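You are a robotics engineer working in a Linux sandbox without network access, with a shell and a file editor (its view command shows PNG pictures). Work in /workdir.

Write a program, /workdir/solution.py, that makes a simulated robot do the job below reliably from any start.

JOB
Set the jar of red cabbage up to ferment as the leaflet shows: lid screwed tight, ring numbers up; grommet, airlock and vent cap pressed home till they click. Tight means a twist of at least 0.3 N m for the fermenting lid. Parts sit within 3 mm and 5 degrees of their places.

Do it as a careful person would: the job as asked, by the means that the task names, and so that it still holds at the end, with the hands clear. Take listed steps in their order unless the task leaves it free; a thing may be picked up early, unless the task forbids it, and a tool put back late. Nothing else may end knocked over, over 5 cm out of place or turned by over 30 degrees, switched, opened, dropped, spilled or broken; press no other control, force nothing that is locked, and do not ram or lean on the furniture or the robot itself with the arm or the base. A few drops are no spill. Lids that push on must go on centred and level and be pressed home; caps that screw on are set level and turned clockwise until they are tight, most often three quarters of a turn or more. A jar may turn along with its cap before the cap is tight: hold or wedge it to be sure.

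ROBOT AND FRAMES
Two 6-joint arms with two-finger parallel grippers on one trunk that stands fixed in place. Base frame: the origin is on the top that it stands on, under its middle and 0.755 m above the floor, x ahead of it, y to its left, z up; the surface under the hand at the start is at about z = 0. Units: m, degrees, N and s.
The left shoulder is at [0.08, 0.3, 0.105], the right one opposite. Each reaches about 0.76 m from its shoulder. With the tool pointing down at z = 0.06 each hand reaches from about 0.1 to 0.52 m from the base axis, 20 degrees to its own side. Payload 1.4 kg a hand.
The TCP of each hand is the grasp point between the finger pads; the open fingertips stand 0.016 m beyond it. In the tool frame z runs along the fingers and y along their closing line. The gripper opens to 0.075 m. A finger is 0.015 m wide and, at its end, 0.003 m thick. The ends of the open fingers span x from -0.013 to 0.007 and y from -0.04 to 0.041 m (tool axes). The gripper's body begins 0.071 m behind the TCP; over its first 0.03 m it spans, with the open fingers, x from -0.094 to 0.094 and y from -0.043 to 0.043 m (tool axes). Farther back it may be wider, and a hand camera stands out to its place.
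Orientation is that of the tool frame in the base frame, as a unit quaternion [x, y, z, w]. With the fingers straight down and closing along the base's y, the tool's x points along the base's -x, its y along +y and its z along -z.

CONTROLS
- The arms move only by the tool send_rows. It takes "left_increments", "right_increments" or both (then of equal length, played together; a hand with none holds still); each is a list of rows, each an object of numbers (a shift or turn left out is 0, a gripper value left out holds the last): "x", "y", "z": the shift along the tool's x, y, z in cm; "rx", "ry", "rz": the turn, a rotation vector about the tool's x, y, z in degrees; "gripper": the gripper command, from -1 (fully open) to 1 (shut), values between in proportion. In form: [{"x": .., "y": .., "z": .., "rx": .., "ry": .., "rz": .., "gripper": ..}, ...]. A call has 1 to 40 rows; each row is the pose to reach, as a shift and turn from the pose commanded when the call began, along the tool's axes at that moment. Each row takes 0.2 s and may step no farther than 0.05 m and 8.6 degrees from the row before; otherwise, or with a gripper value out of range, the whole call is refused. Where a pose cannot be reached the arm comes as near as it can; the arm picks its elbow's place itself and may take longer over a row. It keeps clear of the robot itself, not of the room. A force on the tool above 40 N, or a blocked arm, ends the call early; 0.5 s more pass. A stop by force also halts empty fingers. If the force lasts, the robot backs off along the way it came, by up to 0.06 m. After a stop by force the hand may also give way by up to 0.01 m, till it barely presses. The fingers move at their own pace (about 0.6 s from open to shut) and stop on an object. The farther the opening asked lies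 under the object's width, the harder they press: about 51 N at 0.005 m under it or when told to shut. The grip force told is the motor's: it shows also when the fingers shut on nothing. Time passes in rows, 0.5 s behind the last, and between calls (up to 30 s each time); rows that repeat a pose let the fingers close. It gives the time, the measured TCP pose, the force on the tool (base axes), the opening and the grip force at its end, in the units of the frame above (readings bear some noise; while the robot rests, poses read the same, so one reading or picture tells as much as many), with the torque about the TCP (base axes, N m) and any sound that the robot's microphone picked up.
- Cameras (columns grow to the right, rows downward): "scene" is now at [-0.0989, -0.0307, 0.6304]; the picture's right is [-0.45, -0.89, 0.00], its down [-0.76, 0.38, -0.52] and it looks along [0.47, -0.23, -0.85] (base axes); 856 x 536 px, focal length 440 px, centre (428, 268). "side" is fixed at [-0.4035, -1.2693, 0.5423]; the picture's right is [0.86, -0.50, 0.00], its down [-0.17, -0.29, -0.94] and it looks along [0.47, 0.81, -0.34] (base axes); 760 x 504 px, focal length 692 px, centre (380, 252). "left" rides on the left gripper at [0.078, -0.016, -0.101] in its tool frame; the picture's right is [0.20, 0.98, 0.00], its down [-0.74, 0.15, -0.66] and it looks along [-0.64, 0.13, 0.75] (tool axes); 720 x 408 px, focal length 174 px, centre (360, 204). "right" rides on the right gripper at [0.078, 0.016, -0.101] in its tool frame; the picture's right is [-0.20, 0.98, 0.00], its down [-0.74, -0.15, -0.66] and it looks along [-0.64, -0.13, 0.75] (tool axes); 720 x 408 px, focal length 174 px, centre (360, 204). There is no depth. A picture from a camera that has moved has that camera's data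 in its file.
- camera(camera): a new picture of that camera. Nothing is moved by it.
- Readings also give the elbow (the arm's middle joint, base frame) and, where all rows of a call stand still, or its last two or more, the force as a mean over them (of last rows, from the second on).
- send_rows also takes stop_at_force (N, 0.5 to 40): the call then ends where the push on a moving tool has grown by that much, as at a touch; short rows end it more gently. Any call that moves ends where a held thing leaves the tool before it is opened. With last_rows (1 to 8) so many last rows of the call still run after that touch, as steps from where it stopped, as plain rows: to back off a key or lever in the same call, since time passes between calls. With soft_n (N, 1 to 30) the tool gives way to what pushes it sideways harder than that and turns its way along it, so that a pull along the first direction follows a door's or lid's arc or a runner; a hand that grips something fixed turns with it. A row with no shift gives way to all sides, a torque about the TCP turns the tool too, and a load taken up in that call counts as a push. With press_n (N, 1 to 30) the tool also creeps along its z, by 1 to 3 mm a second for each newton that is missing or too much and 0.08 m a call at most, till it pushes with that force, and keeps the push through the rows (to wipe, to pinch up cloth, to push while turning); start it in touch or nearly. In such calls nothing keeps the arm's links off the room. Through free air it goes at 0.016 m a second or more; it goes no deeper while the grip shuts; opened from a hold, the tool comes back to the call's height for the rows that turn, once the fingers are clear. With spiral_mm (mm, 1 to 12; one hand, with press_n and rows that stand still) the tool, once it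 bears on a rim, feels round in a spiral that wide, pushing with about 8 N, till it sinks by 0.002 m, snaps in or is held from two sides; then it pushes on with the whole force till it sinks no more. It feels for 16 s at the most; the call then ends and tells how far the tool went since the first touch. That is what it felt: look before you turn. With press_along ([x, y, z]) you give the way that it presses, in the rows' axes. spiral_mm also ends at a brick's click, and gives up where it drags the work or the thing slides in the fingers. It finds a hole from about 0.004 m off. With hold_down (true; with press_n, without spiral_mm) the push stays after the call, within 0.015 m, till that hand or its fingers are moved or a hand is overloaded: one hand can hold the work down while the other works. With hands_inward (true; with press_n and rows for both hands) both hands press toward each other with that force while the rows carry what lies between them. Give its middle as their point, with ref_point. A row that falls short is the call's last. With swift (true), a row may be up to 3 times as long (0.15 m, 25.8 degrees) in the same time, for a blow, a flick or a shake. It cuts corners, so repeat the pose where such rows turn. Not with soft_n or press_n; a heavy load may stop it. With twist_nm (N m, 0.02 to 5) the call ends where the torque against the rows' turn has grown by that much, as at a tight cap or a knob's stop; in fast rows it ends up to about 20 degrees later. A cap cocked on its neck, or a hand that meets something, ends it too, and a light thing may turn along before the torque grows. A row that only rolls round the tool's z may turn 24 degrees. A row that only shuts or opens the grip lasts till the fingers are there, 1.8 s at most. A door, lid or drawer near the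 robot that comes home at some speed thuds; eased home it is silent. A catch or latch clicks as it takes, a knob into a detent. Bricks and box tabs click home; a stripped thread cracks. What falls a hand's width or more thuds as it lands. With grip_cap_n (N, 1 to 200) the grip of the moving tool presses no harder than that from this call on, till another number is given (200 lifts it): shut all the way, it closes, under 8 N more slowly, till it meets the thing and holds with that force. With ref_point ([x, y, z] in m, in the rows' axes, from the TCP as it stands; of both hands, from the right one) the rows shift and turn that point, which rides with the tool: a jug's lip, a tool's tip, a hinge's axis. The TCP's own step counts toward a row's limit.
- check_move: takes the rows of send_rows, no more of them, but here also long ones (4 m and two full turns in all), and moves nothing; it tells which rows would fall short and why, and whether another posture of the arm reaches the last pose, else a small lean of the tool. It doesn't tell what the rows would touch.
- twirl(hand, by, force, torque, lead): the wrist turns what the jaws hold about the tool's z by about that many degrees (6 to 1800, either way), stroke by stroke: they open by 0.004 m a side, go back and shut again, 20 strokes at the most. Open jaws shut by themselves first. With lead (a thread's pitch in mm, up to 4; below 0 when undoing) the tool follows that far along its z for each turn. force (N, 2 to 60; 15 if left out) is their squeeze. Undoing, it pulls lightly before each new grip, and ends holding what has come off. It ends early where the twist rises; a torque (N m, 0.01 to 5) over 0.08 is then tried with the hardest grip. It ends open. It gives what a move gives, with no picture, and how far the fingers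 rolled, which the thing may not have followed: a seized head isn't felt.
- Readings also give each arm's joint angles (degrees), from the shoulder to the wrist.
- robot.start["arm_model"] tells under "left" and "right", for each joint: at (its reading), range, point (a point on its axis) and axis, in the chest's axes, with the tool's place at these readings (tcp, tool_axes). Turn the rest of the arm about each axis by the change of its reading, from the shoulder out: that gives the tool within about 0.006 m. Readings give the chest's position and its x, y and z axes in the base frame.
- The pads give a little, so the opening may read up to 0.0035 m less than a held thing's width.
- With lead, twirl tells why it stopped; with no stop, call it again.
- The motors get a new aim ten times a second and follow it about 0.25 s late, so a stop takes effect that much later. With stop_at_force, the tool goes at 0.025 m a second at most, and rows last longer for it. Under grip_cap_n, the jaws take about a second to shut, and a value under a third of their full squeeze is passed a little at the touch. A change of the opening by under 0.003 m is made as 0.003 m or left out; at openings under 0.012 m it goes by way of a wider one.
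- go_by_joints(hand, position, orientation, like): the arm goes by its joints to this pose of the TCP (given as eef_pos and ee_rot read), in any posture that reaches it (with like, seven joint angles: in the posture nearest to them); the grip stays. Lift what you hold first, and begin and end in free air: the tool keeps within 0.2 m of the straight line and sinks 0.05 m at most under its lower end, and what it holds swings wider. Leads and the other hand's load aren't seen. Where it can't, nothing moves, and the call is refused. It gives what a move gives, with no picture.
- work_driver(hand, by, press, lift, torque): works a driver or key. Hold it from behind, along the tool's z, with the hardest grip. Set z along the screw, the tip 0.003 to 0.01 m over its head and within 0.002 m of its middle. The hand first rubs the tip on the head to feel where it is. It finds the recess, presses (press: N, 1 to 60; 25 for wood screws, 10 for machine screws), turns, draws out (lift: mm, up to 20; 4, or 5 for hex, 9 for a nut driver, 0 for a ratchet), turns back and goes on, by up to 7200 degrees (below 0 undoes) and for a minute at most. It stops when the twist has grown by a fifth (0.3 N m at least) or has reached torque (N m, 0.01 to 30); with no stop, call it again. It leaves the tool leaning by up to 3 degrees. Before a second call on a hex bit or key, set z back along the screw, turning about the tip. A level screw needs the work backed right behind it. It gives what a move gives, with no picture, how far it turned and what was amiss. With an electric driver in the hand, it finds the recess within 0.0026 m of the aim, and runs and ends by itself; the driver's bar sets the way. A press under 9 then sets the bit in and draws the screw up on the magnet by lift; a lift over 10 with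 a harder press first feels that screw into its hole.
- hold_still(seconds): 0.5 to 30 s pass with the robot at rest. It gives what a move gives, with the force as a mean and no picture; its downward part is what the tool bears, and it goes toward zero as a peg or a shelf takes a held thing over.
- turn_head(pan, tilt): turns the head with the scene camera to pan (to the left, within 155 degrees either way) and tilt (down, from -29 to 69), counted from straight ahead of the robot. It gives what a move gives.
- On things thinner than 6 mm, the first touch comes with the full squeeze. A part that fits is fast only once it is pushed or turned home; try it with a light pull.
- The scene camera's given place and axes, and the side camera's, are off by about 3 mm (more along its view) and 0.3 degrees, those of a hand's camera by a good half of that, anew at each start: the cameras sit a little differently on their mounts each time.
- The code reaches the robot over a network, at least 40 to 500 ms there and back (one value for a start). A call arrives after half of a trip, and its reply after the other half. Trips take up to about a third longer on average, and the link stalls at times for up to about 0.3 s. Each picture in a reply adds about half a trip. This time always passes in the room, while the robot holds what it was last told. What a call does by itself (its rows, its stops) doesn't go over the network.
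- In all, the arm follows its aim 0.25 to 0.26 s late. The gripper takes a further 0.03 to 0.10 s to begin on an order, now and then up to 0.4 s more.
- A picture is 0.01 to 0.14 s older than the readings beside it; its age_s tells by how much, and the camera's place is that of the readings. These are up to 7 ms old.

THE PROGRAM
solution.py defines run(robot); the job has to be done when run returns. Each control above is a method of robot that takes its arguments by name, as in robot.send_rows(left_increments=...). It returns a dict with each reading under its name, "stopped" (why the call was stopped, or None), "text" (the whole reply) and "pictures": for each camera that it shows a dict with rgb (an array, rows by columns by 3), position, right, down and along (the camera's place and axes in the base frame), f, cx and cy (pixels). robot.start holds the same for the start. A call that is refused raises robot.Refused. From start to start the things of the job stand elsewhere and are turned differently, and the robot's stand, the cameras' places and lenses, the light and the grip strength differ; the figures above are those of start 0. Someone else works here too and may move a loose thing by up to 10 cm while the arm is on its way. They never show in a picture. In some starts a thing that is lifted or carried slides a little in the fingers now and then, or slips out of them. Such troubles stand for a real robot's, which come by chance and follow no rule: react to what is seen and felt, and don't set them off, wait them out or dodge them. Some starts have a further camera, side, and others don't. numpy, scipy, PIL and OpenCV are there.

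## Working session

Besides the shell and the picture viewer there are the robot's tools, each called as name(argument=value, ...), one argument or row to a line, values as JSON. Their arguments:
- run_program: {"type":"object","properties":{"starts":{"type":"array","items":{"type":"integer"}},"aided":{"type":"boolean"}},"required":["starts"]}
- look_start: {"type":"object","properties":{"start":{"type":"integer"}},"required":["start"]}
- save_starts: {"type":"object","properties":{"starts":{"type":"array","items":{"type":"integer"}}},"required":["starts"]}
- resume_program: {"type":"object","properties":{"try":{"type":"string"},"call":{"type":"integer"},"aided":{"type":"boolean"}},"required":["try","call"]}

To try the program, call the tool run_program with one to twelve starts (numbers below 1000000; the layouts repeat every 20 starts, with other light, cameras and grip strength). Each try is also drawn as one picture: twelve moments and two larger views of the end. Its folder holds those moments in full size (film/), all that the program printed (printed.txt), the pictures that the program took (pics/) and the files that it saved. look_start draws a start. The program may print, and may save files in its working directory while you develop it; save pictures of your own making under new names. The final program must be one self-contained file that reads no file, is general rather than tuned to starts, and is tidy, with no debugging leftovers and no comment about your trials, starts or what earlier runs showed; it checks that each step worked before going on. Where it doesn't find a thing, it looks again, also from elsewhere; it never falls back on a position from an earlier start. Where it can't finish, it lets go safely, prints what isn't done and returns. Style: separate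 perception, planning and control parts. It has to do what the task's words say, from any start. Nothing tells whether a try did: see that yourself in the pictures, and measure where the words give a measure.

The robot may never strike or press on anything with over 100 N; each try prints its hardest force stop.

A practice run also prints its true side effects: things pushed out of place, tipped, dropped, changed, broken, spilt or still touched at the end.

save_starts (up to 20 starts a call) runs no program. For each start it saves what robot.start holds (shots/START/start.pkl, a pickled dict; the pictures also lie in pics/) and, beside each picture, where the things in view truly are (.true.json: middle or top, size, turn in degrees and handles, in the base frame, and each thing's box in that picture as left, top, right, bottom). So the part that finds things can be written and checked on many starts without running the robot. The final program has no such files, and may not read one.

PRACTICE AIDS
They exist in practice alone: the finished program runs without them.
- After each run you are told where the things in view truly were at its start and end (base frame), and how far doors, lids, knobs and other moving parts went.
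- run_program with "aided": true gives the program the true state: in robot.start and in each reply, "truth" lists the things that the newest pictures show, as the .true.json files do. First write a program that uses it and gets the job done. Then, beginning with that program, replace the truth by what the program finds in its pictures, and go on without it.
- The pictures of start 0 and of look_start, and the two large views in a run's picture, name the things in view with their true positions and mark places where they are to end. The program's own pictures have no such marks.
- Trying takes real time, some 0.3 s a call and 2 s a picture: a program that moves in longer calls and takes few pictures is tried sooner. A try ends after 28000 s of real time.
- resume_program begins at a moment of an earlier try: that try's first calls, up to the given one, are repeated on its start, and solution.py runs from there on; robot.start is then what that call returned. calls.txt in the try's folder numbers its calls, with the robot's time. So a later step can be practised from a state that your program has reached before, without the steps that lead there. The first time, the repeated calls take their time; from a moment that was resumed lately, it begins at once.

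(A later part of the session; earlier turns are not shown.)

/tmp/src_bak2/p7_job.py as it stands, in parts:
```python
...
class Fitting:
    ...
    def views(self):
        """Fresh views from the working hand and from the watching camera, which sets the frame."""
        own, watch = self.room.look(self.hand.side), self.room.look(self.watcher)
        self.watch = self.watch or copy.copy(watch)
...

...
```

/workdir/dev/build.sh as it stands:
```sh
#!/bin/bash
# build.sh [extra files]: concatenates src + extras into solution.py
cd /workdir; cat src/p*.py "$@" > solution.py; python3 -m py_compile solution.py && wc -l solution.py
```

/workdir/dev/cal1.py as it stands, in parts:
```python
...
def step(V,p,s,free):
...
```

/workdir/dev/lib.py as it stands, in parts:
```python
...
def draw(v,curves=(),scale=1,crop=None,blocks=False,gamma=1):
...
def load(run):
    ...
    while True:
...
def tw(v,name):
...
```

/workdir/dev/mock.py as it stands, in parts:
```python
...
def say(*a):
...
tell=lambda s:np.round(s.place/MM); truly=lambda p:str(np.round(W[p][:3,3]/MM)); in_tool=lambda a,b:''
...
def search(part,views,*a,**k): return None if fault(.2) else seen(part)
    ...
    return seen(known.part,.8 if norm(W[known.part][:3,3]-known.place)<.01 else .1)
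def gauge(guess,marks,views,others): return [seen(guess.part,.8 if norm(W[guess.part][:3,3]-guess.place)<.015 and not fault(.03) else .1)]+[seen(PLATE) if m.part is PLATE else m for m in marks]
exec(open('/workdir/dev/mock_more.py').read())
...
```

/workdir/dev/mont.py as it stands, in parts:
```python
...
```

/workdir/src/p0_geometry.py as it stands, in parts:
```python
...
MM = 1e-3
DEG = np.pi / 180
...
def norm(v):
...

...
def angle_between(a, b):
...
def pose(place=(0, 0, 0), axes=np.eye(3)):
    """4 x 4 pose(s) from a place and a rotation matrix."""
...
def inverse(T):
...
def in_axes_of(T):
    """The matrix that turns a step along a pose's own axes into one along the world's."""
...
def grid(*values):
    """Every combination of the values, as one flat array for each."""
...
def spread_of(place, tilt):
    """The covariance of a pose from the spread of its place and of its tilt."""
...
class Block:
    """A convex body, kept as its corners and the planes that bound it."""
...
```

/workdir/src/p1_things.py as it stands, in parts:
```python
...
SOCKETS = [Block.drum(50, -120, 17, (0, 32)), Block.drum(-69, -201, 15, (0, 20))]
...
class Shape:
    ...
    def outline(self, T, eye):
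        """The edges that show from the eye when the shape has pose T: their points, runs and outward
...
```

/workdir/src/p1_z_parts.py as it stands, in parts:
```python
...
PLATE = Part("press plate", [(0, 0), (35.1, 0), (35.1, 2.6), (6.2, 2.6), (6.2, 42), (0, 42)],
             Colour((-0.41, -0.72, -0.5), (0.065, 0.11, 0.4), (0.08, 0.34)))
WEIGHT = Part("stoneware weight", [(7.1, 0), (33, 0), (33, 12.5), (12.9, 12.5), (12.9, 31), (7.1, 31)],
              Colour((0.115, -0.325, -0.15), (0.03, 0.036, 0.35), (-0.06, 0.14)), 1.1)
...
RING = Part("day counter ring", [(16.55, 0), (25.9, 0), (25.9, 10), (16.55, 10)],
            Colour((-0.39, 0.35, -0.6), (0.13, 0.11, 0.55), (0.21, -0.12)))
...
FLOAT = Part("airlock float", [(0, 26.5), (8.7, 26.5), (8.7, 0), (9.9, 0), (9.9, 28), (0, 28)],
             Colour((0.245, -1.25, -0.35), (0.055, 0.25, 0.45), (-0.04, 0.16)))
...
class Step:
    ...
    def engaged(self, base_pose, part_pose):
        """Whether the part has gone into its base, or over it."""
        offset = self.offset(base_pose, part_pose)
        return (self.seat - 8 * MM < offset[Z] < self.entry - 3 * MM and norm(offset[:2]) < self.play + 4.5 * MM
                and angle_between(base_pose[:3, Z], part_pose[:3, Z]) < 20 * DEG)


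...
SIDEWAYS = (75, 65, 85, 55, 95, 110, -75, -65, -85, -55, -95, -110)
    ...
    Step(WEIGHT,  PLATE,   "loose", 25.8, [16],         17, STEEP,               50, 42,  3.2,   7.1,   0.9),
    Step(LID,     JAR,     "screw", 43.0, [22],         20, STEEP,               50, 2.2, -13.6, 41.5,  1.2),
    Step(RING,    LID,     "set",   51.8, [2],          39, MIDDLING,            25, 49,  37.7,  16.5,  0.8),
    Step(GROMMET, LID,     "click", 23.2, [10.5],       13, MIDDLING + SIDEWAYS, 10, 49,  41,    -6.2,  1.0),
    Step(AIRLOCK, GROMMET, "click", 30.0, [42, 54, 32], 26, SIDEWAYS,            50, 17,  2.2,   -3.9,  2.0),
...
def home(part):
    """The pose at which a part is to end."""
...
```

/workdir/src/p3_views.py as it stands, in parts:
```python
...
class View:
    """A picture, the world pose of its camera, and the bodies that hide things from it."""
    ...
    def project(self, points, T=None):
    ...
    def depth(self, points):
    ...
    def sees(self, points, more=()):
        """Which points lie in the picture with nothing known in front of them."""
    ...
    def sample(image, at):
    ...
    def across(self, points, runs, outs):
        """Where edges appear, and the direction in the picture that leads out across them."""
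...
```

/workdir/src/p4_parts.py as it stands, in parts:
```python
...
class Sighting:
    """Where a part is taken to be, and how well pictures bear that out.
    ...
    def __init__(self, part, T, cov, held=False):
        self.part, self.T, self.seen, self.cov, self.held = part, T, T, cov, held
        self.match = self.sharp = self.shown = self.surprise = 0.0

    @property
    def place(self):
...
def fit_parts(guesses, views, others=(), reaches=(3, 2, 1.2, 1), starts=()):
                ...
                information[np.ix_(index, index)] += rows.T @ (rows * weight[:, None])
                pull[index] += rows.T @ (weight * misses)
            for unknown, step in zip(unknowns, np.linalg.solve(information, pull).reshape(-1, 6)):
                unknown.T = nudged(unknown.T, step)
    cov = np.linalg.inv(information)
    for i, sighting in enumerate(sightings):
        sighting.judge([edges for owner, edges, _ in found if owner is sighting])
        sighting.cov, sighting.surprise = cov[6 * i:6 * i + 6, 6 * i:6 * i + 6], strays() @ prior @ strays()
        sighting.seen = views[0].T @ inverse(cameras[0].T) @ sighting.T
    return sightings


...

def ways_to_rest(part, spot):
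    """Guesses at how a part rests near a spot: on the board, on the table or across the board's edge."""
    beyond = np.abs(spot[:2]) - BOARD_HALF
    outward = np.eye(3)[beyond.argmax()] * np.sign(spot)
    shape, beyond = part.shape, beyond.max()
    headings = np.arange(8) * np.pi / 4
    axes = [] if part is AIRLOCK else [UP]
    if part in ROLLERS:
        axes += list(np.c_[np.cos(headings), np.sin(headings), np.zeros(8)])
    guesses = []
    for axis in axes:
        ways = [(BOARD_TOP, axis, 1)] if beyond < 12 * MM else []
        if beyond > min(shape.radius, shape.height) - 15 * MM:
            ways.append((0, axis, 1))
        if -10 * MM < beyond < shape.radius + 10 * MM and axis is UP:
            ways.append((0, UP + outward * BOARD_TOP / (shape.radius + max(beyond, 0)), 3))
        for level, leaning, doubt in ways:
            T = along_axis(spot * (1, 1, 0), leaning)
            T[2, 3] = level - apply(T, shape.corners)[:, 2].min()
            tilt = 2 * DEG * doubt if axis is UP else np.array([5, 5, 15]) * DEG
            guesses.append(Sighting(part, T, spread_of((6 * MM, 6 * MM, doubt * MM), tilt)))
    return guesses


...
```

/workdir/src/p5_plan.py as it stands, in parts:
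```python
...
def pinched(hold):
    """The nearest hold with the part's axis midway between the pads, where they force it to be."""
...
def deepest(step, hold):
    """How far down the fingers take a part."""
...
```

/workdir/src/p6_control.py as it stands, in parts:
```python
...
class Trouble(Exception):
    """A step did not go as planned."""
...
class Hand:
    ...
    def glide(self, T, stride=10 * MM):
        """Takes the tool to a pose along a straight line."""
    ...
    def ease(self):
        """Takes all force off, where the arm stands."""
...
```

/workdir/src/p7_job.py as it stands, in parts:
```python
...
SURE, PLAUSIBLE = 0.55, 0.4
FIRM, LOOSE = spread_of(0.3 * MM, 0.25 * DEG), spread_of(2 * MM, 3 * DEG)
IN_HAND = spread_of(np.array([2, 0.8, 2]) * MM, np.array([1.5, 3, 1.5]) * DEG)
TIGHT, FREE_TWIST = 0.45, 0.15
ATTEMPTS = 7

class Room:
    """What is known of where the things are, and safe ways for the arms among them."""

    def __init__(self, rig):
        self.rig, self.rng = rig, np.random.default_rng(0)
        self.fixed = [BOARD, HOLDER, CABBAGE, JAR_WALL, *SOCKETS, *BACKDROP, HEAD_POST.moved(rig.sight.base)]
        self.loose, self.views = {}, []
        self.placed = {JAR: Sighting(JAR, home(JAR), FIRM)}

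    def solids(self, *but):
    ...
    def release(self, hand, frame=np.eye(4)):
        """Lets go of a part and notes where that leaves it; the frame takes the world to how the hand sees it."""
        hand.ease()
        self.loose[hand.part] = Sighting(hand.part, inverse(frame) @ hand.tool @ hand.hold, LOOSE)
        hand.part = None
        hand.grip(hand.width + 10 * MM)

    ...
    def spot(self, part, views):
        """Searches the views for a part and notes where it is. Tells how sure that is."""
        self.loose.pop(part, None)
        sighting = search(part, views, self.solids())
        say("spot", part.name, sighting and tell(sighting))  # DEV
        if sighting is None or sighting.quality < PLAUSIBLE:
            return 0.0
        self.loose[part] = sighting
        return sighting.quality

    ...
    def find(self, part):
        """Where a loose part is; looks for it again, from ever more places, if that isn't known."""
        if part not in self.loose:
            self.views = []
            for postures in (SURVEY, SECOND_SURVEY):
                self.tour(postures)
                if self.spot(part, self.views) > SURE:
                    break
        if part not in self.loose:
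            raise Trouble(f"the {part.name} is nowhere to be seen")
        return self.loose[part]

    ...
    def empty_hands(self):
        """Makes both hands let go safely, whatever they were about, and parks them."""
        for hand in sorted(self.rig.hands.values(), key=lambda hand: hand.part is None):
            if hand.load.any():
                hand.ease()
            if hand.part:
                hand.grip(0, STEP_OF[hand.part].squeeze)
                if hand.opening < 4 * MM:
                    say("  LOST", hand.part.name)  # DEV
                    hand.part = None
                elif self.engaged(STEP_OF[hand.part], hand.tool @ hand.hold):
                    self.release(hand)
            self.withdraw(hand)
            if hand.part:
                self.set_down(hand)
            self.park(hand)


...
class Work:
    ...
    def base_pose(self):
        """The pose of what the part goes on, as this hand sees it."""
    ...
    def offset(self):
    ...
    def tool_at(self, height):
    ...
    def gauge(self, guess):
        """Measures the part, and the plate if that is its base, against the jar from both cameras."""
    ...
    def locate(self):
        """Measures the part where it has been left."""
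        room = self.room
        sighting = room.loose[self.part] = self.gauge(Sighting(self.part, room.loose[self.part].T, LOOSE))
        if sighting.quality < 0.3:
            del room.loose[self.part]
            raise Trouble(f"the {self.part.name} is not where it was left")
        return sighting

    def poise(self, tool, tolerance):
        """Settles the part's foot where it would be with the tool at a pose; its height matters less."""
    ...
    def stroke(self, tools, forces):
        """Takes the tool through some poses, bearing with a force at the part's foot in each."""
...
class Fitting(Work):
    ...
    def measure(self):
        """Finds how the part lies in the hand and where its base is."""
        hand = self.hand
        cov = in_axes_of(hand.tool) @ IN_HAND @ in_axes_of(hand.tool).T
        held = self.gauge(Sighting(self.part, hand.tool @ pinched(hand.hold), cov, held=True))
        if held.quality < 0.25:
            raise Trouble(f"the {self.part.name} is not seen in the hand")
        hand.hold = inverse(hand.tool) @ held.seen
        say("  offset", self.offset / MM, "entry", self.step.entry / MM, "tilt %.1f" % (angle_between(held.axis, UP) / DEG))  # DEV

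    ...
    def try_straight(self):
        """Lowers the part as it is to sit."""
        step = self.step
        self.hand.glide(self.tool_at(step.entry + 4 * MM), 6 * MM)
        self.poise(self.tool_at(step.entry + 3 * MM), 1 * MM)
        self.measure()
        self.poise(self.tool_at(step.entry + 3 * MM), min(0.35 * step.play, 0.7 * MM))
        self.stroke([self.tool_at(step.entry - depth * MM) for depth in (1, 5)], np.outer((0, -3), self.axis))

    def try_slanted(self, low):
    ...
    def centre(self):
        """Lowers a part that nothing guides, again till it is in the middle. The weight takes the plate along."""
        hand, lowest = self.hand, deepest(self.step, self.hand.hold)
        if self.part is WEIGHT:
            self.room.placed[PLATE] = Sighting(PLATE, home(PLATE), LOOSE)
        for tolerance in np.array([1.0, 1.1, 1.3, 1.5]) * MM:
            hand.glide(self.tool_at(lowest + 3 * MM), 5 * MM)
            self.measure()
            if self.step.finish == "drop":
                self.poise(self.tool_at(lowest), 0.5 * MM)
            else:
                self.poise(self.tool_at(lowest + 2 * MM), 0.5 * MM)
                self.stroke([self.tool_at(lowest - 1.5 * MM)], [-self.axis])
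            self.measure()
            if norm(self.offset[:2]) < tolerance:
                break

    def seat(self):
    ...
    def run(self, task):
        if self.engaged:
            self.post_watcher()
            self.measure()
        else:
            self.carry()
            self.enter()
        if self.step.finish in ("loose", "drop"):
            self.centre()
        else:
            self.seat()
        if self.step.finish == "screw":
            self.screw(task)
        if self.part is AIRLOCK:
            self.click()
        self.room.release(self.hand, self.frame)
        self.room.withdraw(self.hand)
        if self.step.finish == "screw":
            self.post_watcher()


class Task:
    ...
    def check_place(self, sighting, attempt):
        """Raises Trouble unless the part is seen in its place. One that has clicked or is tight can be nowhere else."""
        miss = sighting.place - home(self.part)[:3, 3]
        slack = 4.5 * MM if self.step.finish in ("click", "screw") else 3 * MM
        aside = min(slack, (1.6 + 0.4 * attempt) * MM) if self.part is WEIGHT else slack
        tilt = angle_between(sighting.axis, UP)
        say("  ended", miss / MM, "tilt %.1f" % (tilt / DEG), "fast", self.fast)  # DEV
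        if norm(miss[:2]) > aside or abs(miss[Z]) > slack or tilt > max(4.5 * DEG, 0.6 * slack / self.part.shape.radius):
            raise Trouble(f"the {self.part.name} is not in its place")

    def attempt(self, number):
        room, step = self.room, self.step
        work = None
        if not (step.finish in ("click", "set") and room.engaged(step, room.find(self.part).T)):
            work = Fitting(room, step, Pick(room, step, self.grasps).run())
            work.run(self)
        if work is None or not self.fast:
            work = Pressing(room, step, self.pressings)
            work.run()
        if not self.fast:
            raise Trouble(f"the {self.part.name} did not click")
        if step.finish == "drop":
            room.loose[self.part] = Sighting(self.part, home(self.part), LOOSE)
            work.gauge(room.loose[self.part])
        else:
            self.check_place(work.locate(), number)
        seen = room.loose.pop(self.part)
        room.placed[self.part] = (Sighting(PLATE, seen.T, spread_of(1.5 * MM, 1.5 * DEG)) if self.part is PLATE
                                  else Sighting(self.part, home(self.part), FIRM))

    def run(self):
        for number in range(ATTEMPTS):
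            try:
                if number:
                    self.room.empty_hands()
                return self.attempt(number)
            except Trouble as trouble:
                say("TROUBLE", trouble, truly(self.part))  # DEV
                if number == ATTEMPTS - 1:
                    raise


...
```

```bash
cd /workdir
cat > dev/t24.py <<'E'
from lib import *
def fits(run):
    f=open(f'/workdir/runs/{run}/fits.pkl','rb'); F=[]
    while True:
        try: F.append(pickle.load(f))
        except Exception: return F
def mk(e,T):
    v=View(e['cam'],e['pic']); v.T=T; v.image=v.image*e['gain']; v.blocks=[Block(*b) for b in e['blocks']]; v.e=e; v.cov=e['cov']; v.fit=e['fit']; return v
def sunk_float(views,T):
    steps=np.transpose(grid(*[np.arange(-4,4.1,0.4)*MM]*2,np.arange(-3,3.1,0.75)*MM))
    score,count=0,1e-9
    for view in views:
        points,runs,outs,outer=FLOAT.shape.outline(T,view.eye)
        used=outer&view.sees(points)&(points[:,Z]>T[2,3]-6*MM)
        at,normal=view.across(points[used],runs[used],outs[used])
        smooth=cv2.GaussianBlur(view.image,(0,0),0.7)+6
        yellow=np.log(smooth[...,:2].mean(-1)/smooth[...,2])
        band=1.0*MM*view.focal/view.depth(T[:3,3])
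        moved=view.project(points[used]+steps[:,None])
        fall=view.sample(yellow,moved-band*normal)-view.sample(yellow,moved+band*normal)
        score,count=score+np.clip(fall,-0.1,0.15).sum(1),count+used.sum()
    return steps[score.argmax()],score.max()/count
if __name__=='__main__':
  ims=[]
  for run in sys.argv[1:]:
    L=load(run); F=[f for f in fits(run) if f['tag']=='airlock float' and f['label']=='inspect']
    for f in F:
        V=[mk(L[n],T) for n,T in f['views'].items()]
        s,q=sunk_float(V,home(FLOAT)); print(run,s/MM,'%.3f'%q,tw(V[0],'airlock float')/MM,V[0].e['truth']['airlock float']['tilt'])
        for v in V:
            c=v.project(home(FLOAT)[None,:3,3])[0]; r=.028*v.focal/v.depth(home(FLOAT)[:3,3]); P=FLOAT.shape.outline(pose(s)@home(FLOAT),v.eye)
            ims.append(cv2.resize(draw(v,[(P[0][P[3]],(255,0,255))],scale=4,crop=(c[0]-r,c[1]-r,c[0]+r,c[1]+r)),(260,260)))
    f=[f for f in fits(run) if f['tag']=='airlock float' and f['label']=='measure'][0]
    V=[mk(L[n],T) for n,T in f['views'].items()]; s,q=sunk_float(V,home(FLOAT)); print('   empty',s/MM,'%.3f'%q)
  ims+=[np.zeros_like(ims[0])]*(-len(ims)%6)
  cv2.imwrite('/workdir/v/a.png',np.vstack([np.hstack(ims[i:i+6]) for i in range(0,len(ims),6)])[...,::-1])
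E
python3 dev/t24.py 025_start41 025_start45 025_start48 025_start51 025_start52
```

```text
025_start41 [-0.4  2.4  0. ] 0.095 [  0.   3. 212.] 2
   empty [ 2.8  -4.    2.25] -0.007
025_start45 [-0.4  0.4  0. ] 0.089 [  0.   1. 212.] 0
   empty [-2.8  1.2  3. ] -0.002
025_start48 [ 0.4 -0.   0. ] 0.080 [  0.   1. 212.] 0
   empty [-3.2  1.6  3. ] -0.001
025_start51 [-1.6  2.4  0. ] 0.076 [ -1.   2. 212.] 0
   empty [-4.   1.6  1.5] 0.001
025_start52 [-1.6   1.6  -0.75] 0.080 [ -2.   1. 212.] 0
   empty [ 4. -2.  3.] 0.006
```

View /workdir/v/a.png

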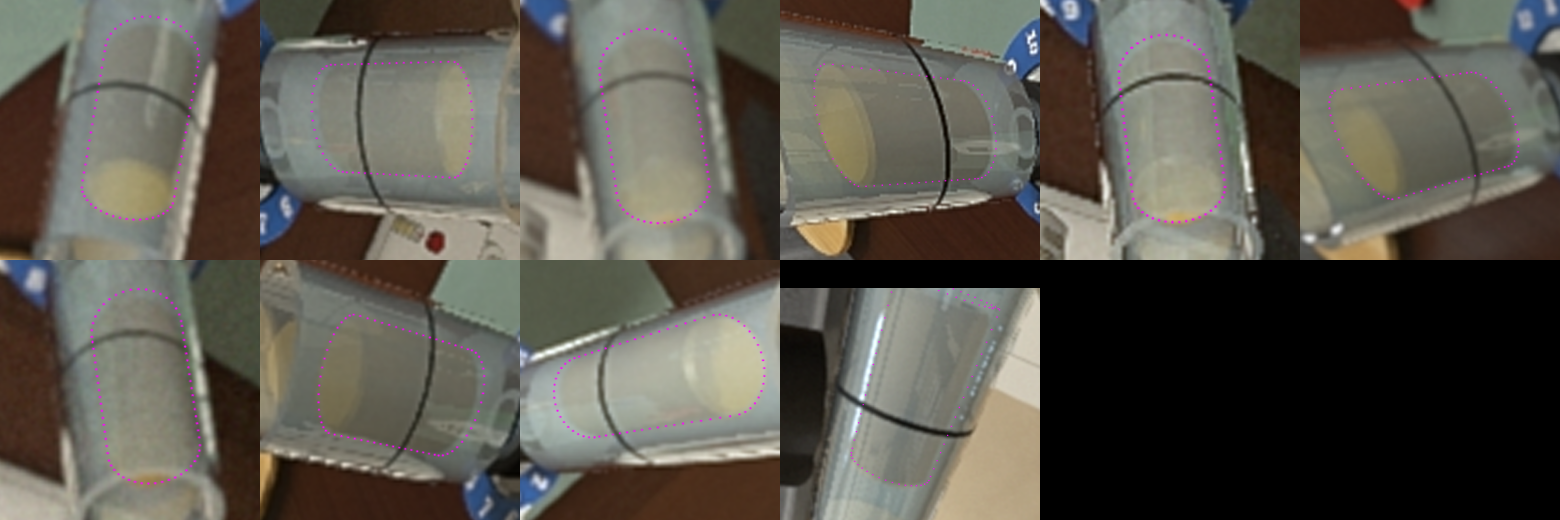

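```bash
cd /workdir && python3 - <<'E'
def sub(p,a,b):
    s=open(p).read(); assert s.count(a)==1,(p,a,s.count(a)); open(p,'w').write(s.replace(a,b))
P1,P4,P7='src/p1_z_parts.py','src/p4_parts.py','src/p7_job.py'
sub(P1,'"screw", 43.0,','"screw", 45.0,')
sub(P1,'MIDDLING + SIDEWAYS, 10, 49,','MIDDLING + SIDEWAYS, 5,  49,')
sub(P1,"""        return (self.seat - 8 * MM < offset[Z] < self.entry - 3 * MM and norm(offset[:2]) < self.play + 4.5 * MM
                and angle_between(base_pose[:3, Z], part_pose[:3, Z]) < 20 * DEG)""",
"""        depth = self.entry - offset[Z]
        return (3 * MM < depth < self.entry - self.seat + 8 * MM and norm(offset[:2]) < self.play + 4 * MM + 0.2 * depth
                and angle_between(base_pose[:3, Z], part_pose[:3, Z]) < 20 * DEG)""")
sub(P4,"""        sighting.seen = views[0].T @ inverse(cameras[0].T) @ sighting.T
""","""        sighting.seen, sighting.views = views[0].T @ inverse(cameras[0].T) @ sighting.T, cameras
""")
sub(P4,"""        self.match = self.sharp = self.shown = self.surprise = 0.0
""","""        self.match = self.sharp = self.shown = self.surprise = 0.0
        self.views = []
""")
sub(P4,'''def ways_to_rest(part, spot):''','''def sunk_float(views):
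    """The pose of the float, if it shows pale yellow through the airlock's wall near its place."""
    T = home(FLOAT)
    steps = np.transpose(grid(*[np.arange(-4, 4.1, 0.4) * MM] * 2, np.arange(-3, 3.1, 0.75) * MM))
    falls = []
    for view in views:
        points, runs, outs, outer = FLOAT.shape.outline(T, view.eye)
        used = outer & view.sees(points) & (points[:, Z] > T[Z, 3] - 6 * MM)
        if used.any():
            smooth = cv2.GaussianBlur(view.image, (0, 0), 0.7) + 6
            yellow = np.log(smooth[..., :2].mean(-1) / smooth[..., 2])
            band = view.across(points[used], runs[used], outs[used])[1] * MM * view.focal / view.depth(T[:3, 3])
            at = view.project(points[used] + steps[:, None])
            falls.append(np.clip(view.sample(yellow, at - band) - view.sample(yellow, at + band), -0.1, 0.15))
    score = np.hstack(falls).mean(1) if falls else np.zeros(len(steps))
    say("    sunk float %.3f" % score.max(), steps[score.argmax()] / MM)  # DEV
    return pose(steps[score.argmax()]) @ T if score.max() > 0.035 else None


def ways_to_rest(part, spot):''')
sub(P7,"TIGHT, FREE_TWIST = 0.45, 0.15","TIGHT, FREE_TWIST = 0.5, 0.15")
sub(P7,"""        sighting = search(part, views, self.solids())
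        say("spot", part.name, sighting and tell(sighting))  # DEV
        if sighting is None or sighting.quality < PLAUSIBLE:""","""        sighting = search(part, views, self.solids() + SOCKETS)
        say("spot", part.name, sighting and tell(sighting))  # DEV
        if sighting is None or sighting.quality < PLAUSIBLE or sighting.match < 0.3:""")
sub(P7,"""        hand.ease()
        self.loose[hand.part] =""","""        if hand.load.any():
            hand.ease()
        self.loose[hand.part] =""")
sub(P7,"""        cov = in_axes_of(hand.tool) @ IN_HAND @ in_axes_of(hand.tool).T
        held = self.gauge(Sighting(self.part, hand.tool @ pinched(hand.hold), cov, held=True))
""","""        untouched = self.step.finish == "drop" and self.engaged
        cov = in_axes_of(hand.tool) @ (UNTOUCHED if untouched else IN_HAND) @ in_axes_of(hand.tool).T
        held = self.gauge(Sighting(self.part, hand.tool @ (hand.hold if untouched else pinched(hand.hold)), cov, held=True))
""")
sub(P7,"TIGHT, FREE_TWIST =","UNTOUCHED = spread_of(0.7 * MM, 0.5 * DEG)\nTIGHT, FREE_TWIST =")
sub(P7,"""        self.stroke([self.tool_at(step.entry - depth * MM) for depth in (1, 5)], np.outer((0, -3), self.axis))
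""","""        force = 0 if step.finish == "drop" else 2
        self.stroke([self.tool_at(step.entry - depth * MM) for depth in (2, 8 - force)], np.outer((0, -force), self.axis))
""")
sub(P7,"""        for tolerance in np.array([1.0, 1.1, 1.3, 1.5]) * MM:
            hand.glide(self.tool_at(lowest + 3 * MM), 5 * MM)
            self.measure()
            if self.step.finish == "drop":
                self.poise(self.tool_at(lowest), 0.5 * MM)
            else:
                self.poise(self.tool_at(lowest + 2 * MM), 0.5 * MM)
                self.stroke([self.tool_at(lowest - 1.5 * MM)], [-self.axis])
            self.measure()
            if norm(self.offset[:2]) < tolerance:
                break
""","""        for tolerance in np.array([2.5] if self.part is PLATE else [1.2, 1.4, 1.6, 1.8]) * MM:
            hand.glide(self.tool_at(lowest + 3 * MM), 5 * MM)
            self.measure()
            self.poise(self.tool_at(lowest + 2 * MM), 0.5 * MM)
            self.stroke([self.tool_at(lowest - 1.5 * MM)], [-self.axis])
            self.measure()
            if norm(self.offset[:2]) < tolerance:
                break

    def aim_drop(self):
        \"\"\"Holds a part that is to drop into its place as deep as the fingers can, and in the very middle.\"\"\"
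        lowest = deepest(self.step, self.hand.hold)
        for tolerance in np.array([0.6, 0.7, 0.8, 0.9, 1.1, 1.3]) * MM:
            self.poise(self.tool_at(lowest), 0.4 * MM)
            self.measure()
            middle = (inverse(self.base_pose) @ self.hand.tool @ self.hand.hold)[:2, 3]
            if norm(middle) < tolerance and norm(self.offset[:2]) < tolerance + 0.5 * MM:
                break
""")
sub(P7,"""        if self.step.finish in ("loose", "drop"):
            self.centre()
        else:""","""        if self.step.finish == "loose":
            self.centre()
        elif self.step.finish == "drop":
            self.aim_drop()
        else:""")
sub(P7,"""        sighting = room.loose[self.part] = self.gauge(Sighting(self.part, room.loose[self.part].T, LOOSE))
        if sighting.quality < 0.3:""","""        sighting = room.loose[self.part] = self.gauge(Sighting(self.part, room.loose[self.part].T, LOOSE))
        sunk = sunk_float(sighting.views) if self.part is FLOAT else None
        if sunk is not None:
            return Sighting(FLOAT, sunk, FIRM)
        if sighting.quality < 0.3:""")
sub(P7,"""        slack = 4.5 * MM if self.step.finish in ("click", "screw") else 3 * MM
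        aside = min(slack, (1.6 + 0.4 * attempt) * MM) if self.part is WEIGHT else slack
""","""        slack = 3 * MM if self.part in (WEIGHT, RING) else 4.5 * MM
        aside = min(slack, (1.8 + 0.3 * attempt) * MM) if self.part is WEIGHT else slack
""")
sub(P7,"""        if step.finish == "drop":
            room.loose[self.part] = Sighting(self.part, home(self.part), LOOSE)
            work.gauge(room.loose[self.part])
        else:
            self.check_place(work.locate(), number)
""","""        self.check_place(work.locate(), number)
""")
sub(P7,"""            raise Trouble(f"the {part.name} is nowhere to be seen")
        return self.loose[part]""","""            raise Missing(f"the {part.name} is nowhere to be seen")
        return self.loose[part]""")
sub(P7,"""                if number == ATTEMPTS - 1:
                    raise""","""                if number == ATTEMPTS - 1 or isinstance(trouble, Missing):
                    raise""")
sub(P7,"""class Room:
""",'''class Missing(Trouble):
    """A part is not found from anywhere."""


class Room:
''')
E
sed -i 's/^def gauge(guess,marks,views,others)/sunk_float=lambda views: W[FLOAT] if norm((W[FLOAT]-home(FLOAT))[:3,3])<.004 else None\ndef gauge(guess,marks,views,others)/' dev/mock.py
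python3 dev/mock.py 3 0 0 && dev/build.sh dev/hooks.py
cat > dev/sum.sh <<'E'
#!/bin/bash
# sum.sh NNN : troubles and final offsets of a batch
for d in /workdir/runs/$1_*; do echo "--- $(basename $d) $(grep '^== end' $d/log.txt)"; grep -E "^==|TROUBLE|LOST|Trace|Error|thud|crack|sunk|setting" $d/log.txt | grep -v SOUND | awk '/^==/{t=$0;next}{if(t){split(t,a," t=");print " ["a[1]" t="a[2]"]";t=""} print}' | sed 's/; the commanded pose is now the measured one//' | cut -c1-${2:-150}
grep FINAL $d/log.txt | sed -E 's/.*true \[ *(-?[0-9]+)\. +(-?[0-9]+)\. +(-?[0-9]+)\.\] tilt ([0-9]+).*/\1,\2,\3t\4/' | xargs echo "  final"; done
E
chmod +x dev/sum.sh
```

```text
== press plate calls 20
== stoneware weight calls 54
== fermenting lid calls 99
== day counter ring calls 210
== grommet calls 242
== airlock calls 294
== airlock float calls 333
== vent cap calls 373
END calls 426 [0.6 1.2 0.5 0.5 0.3 0.4 0.  0.1] turn 532 snapped 3 min gap 3
16 s
2654 solution.py
```

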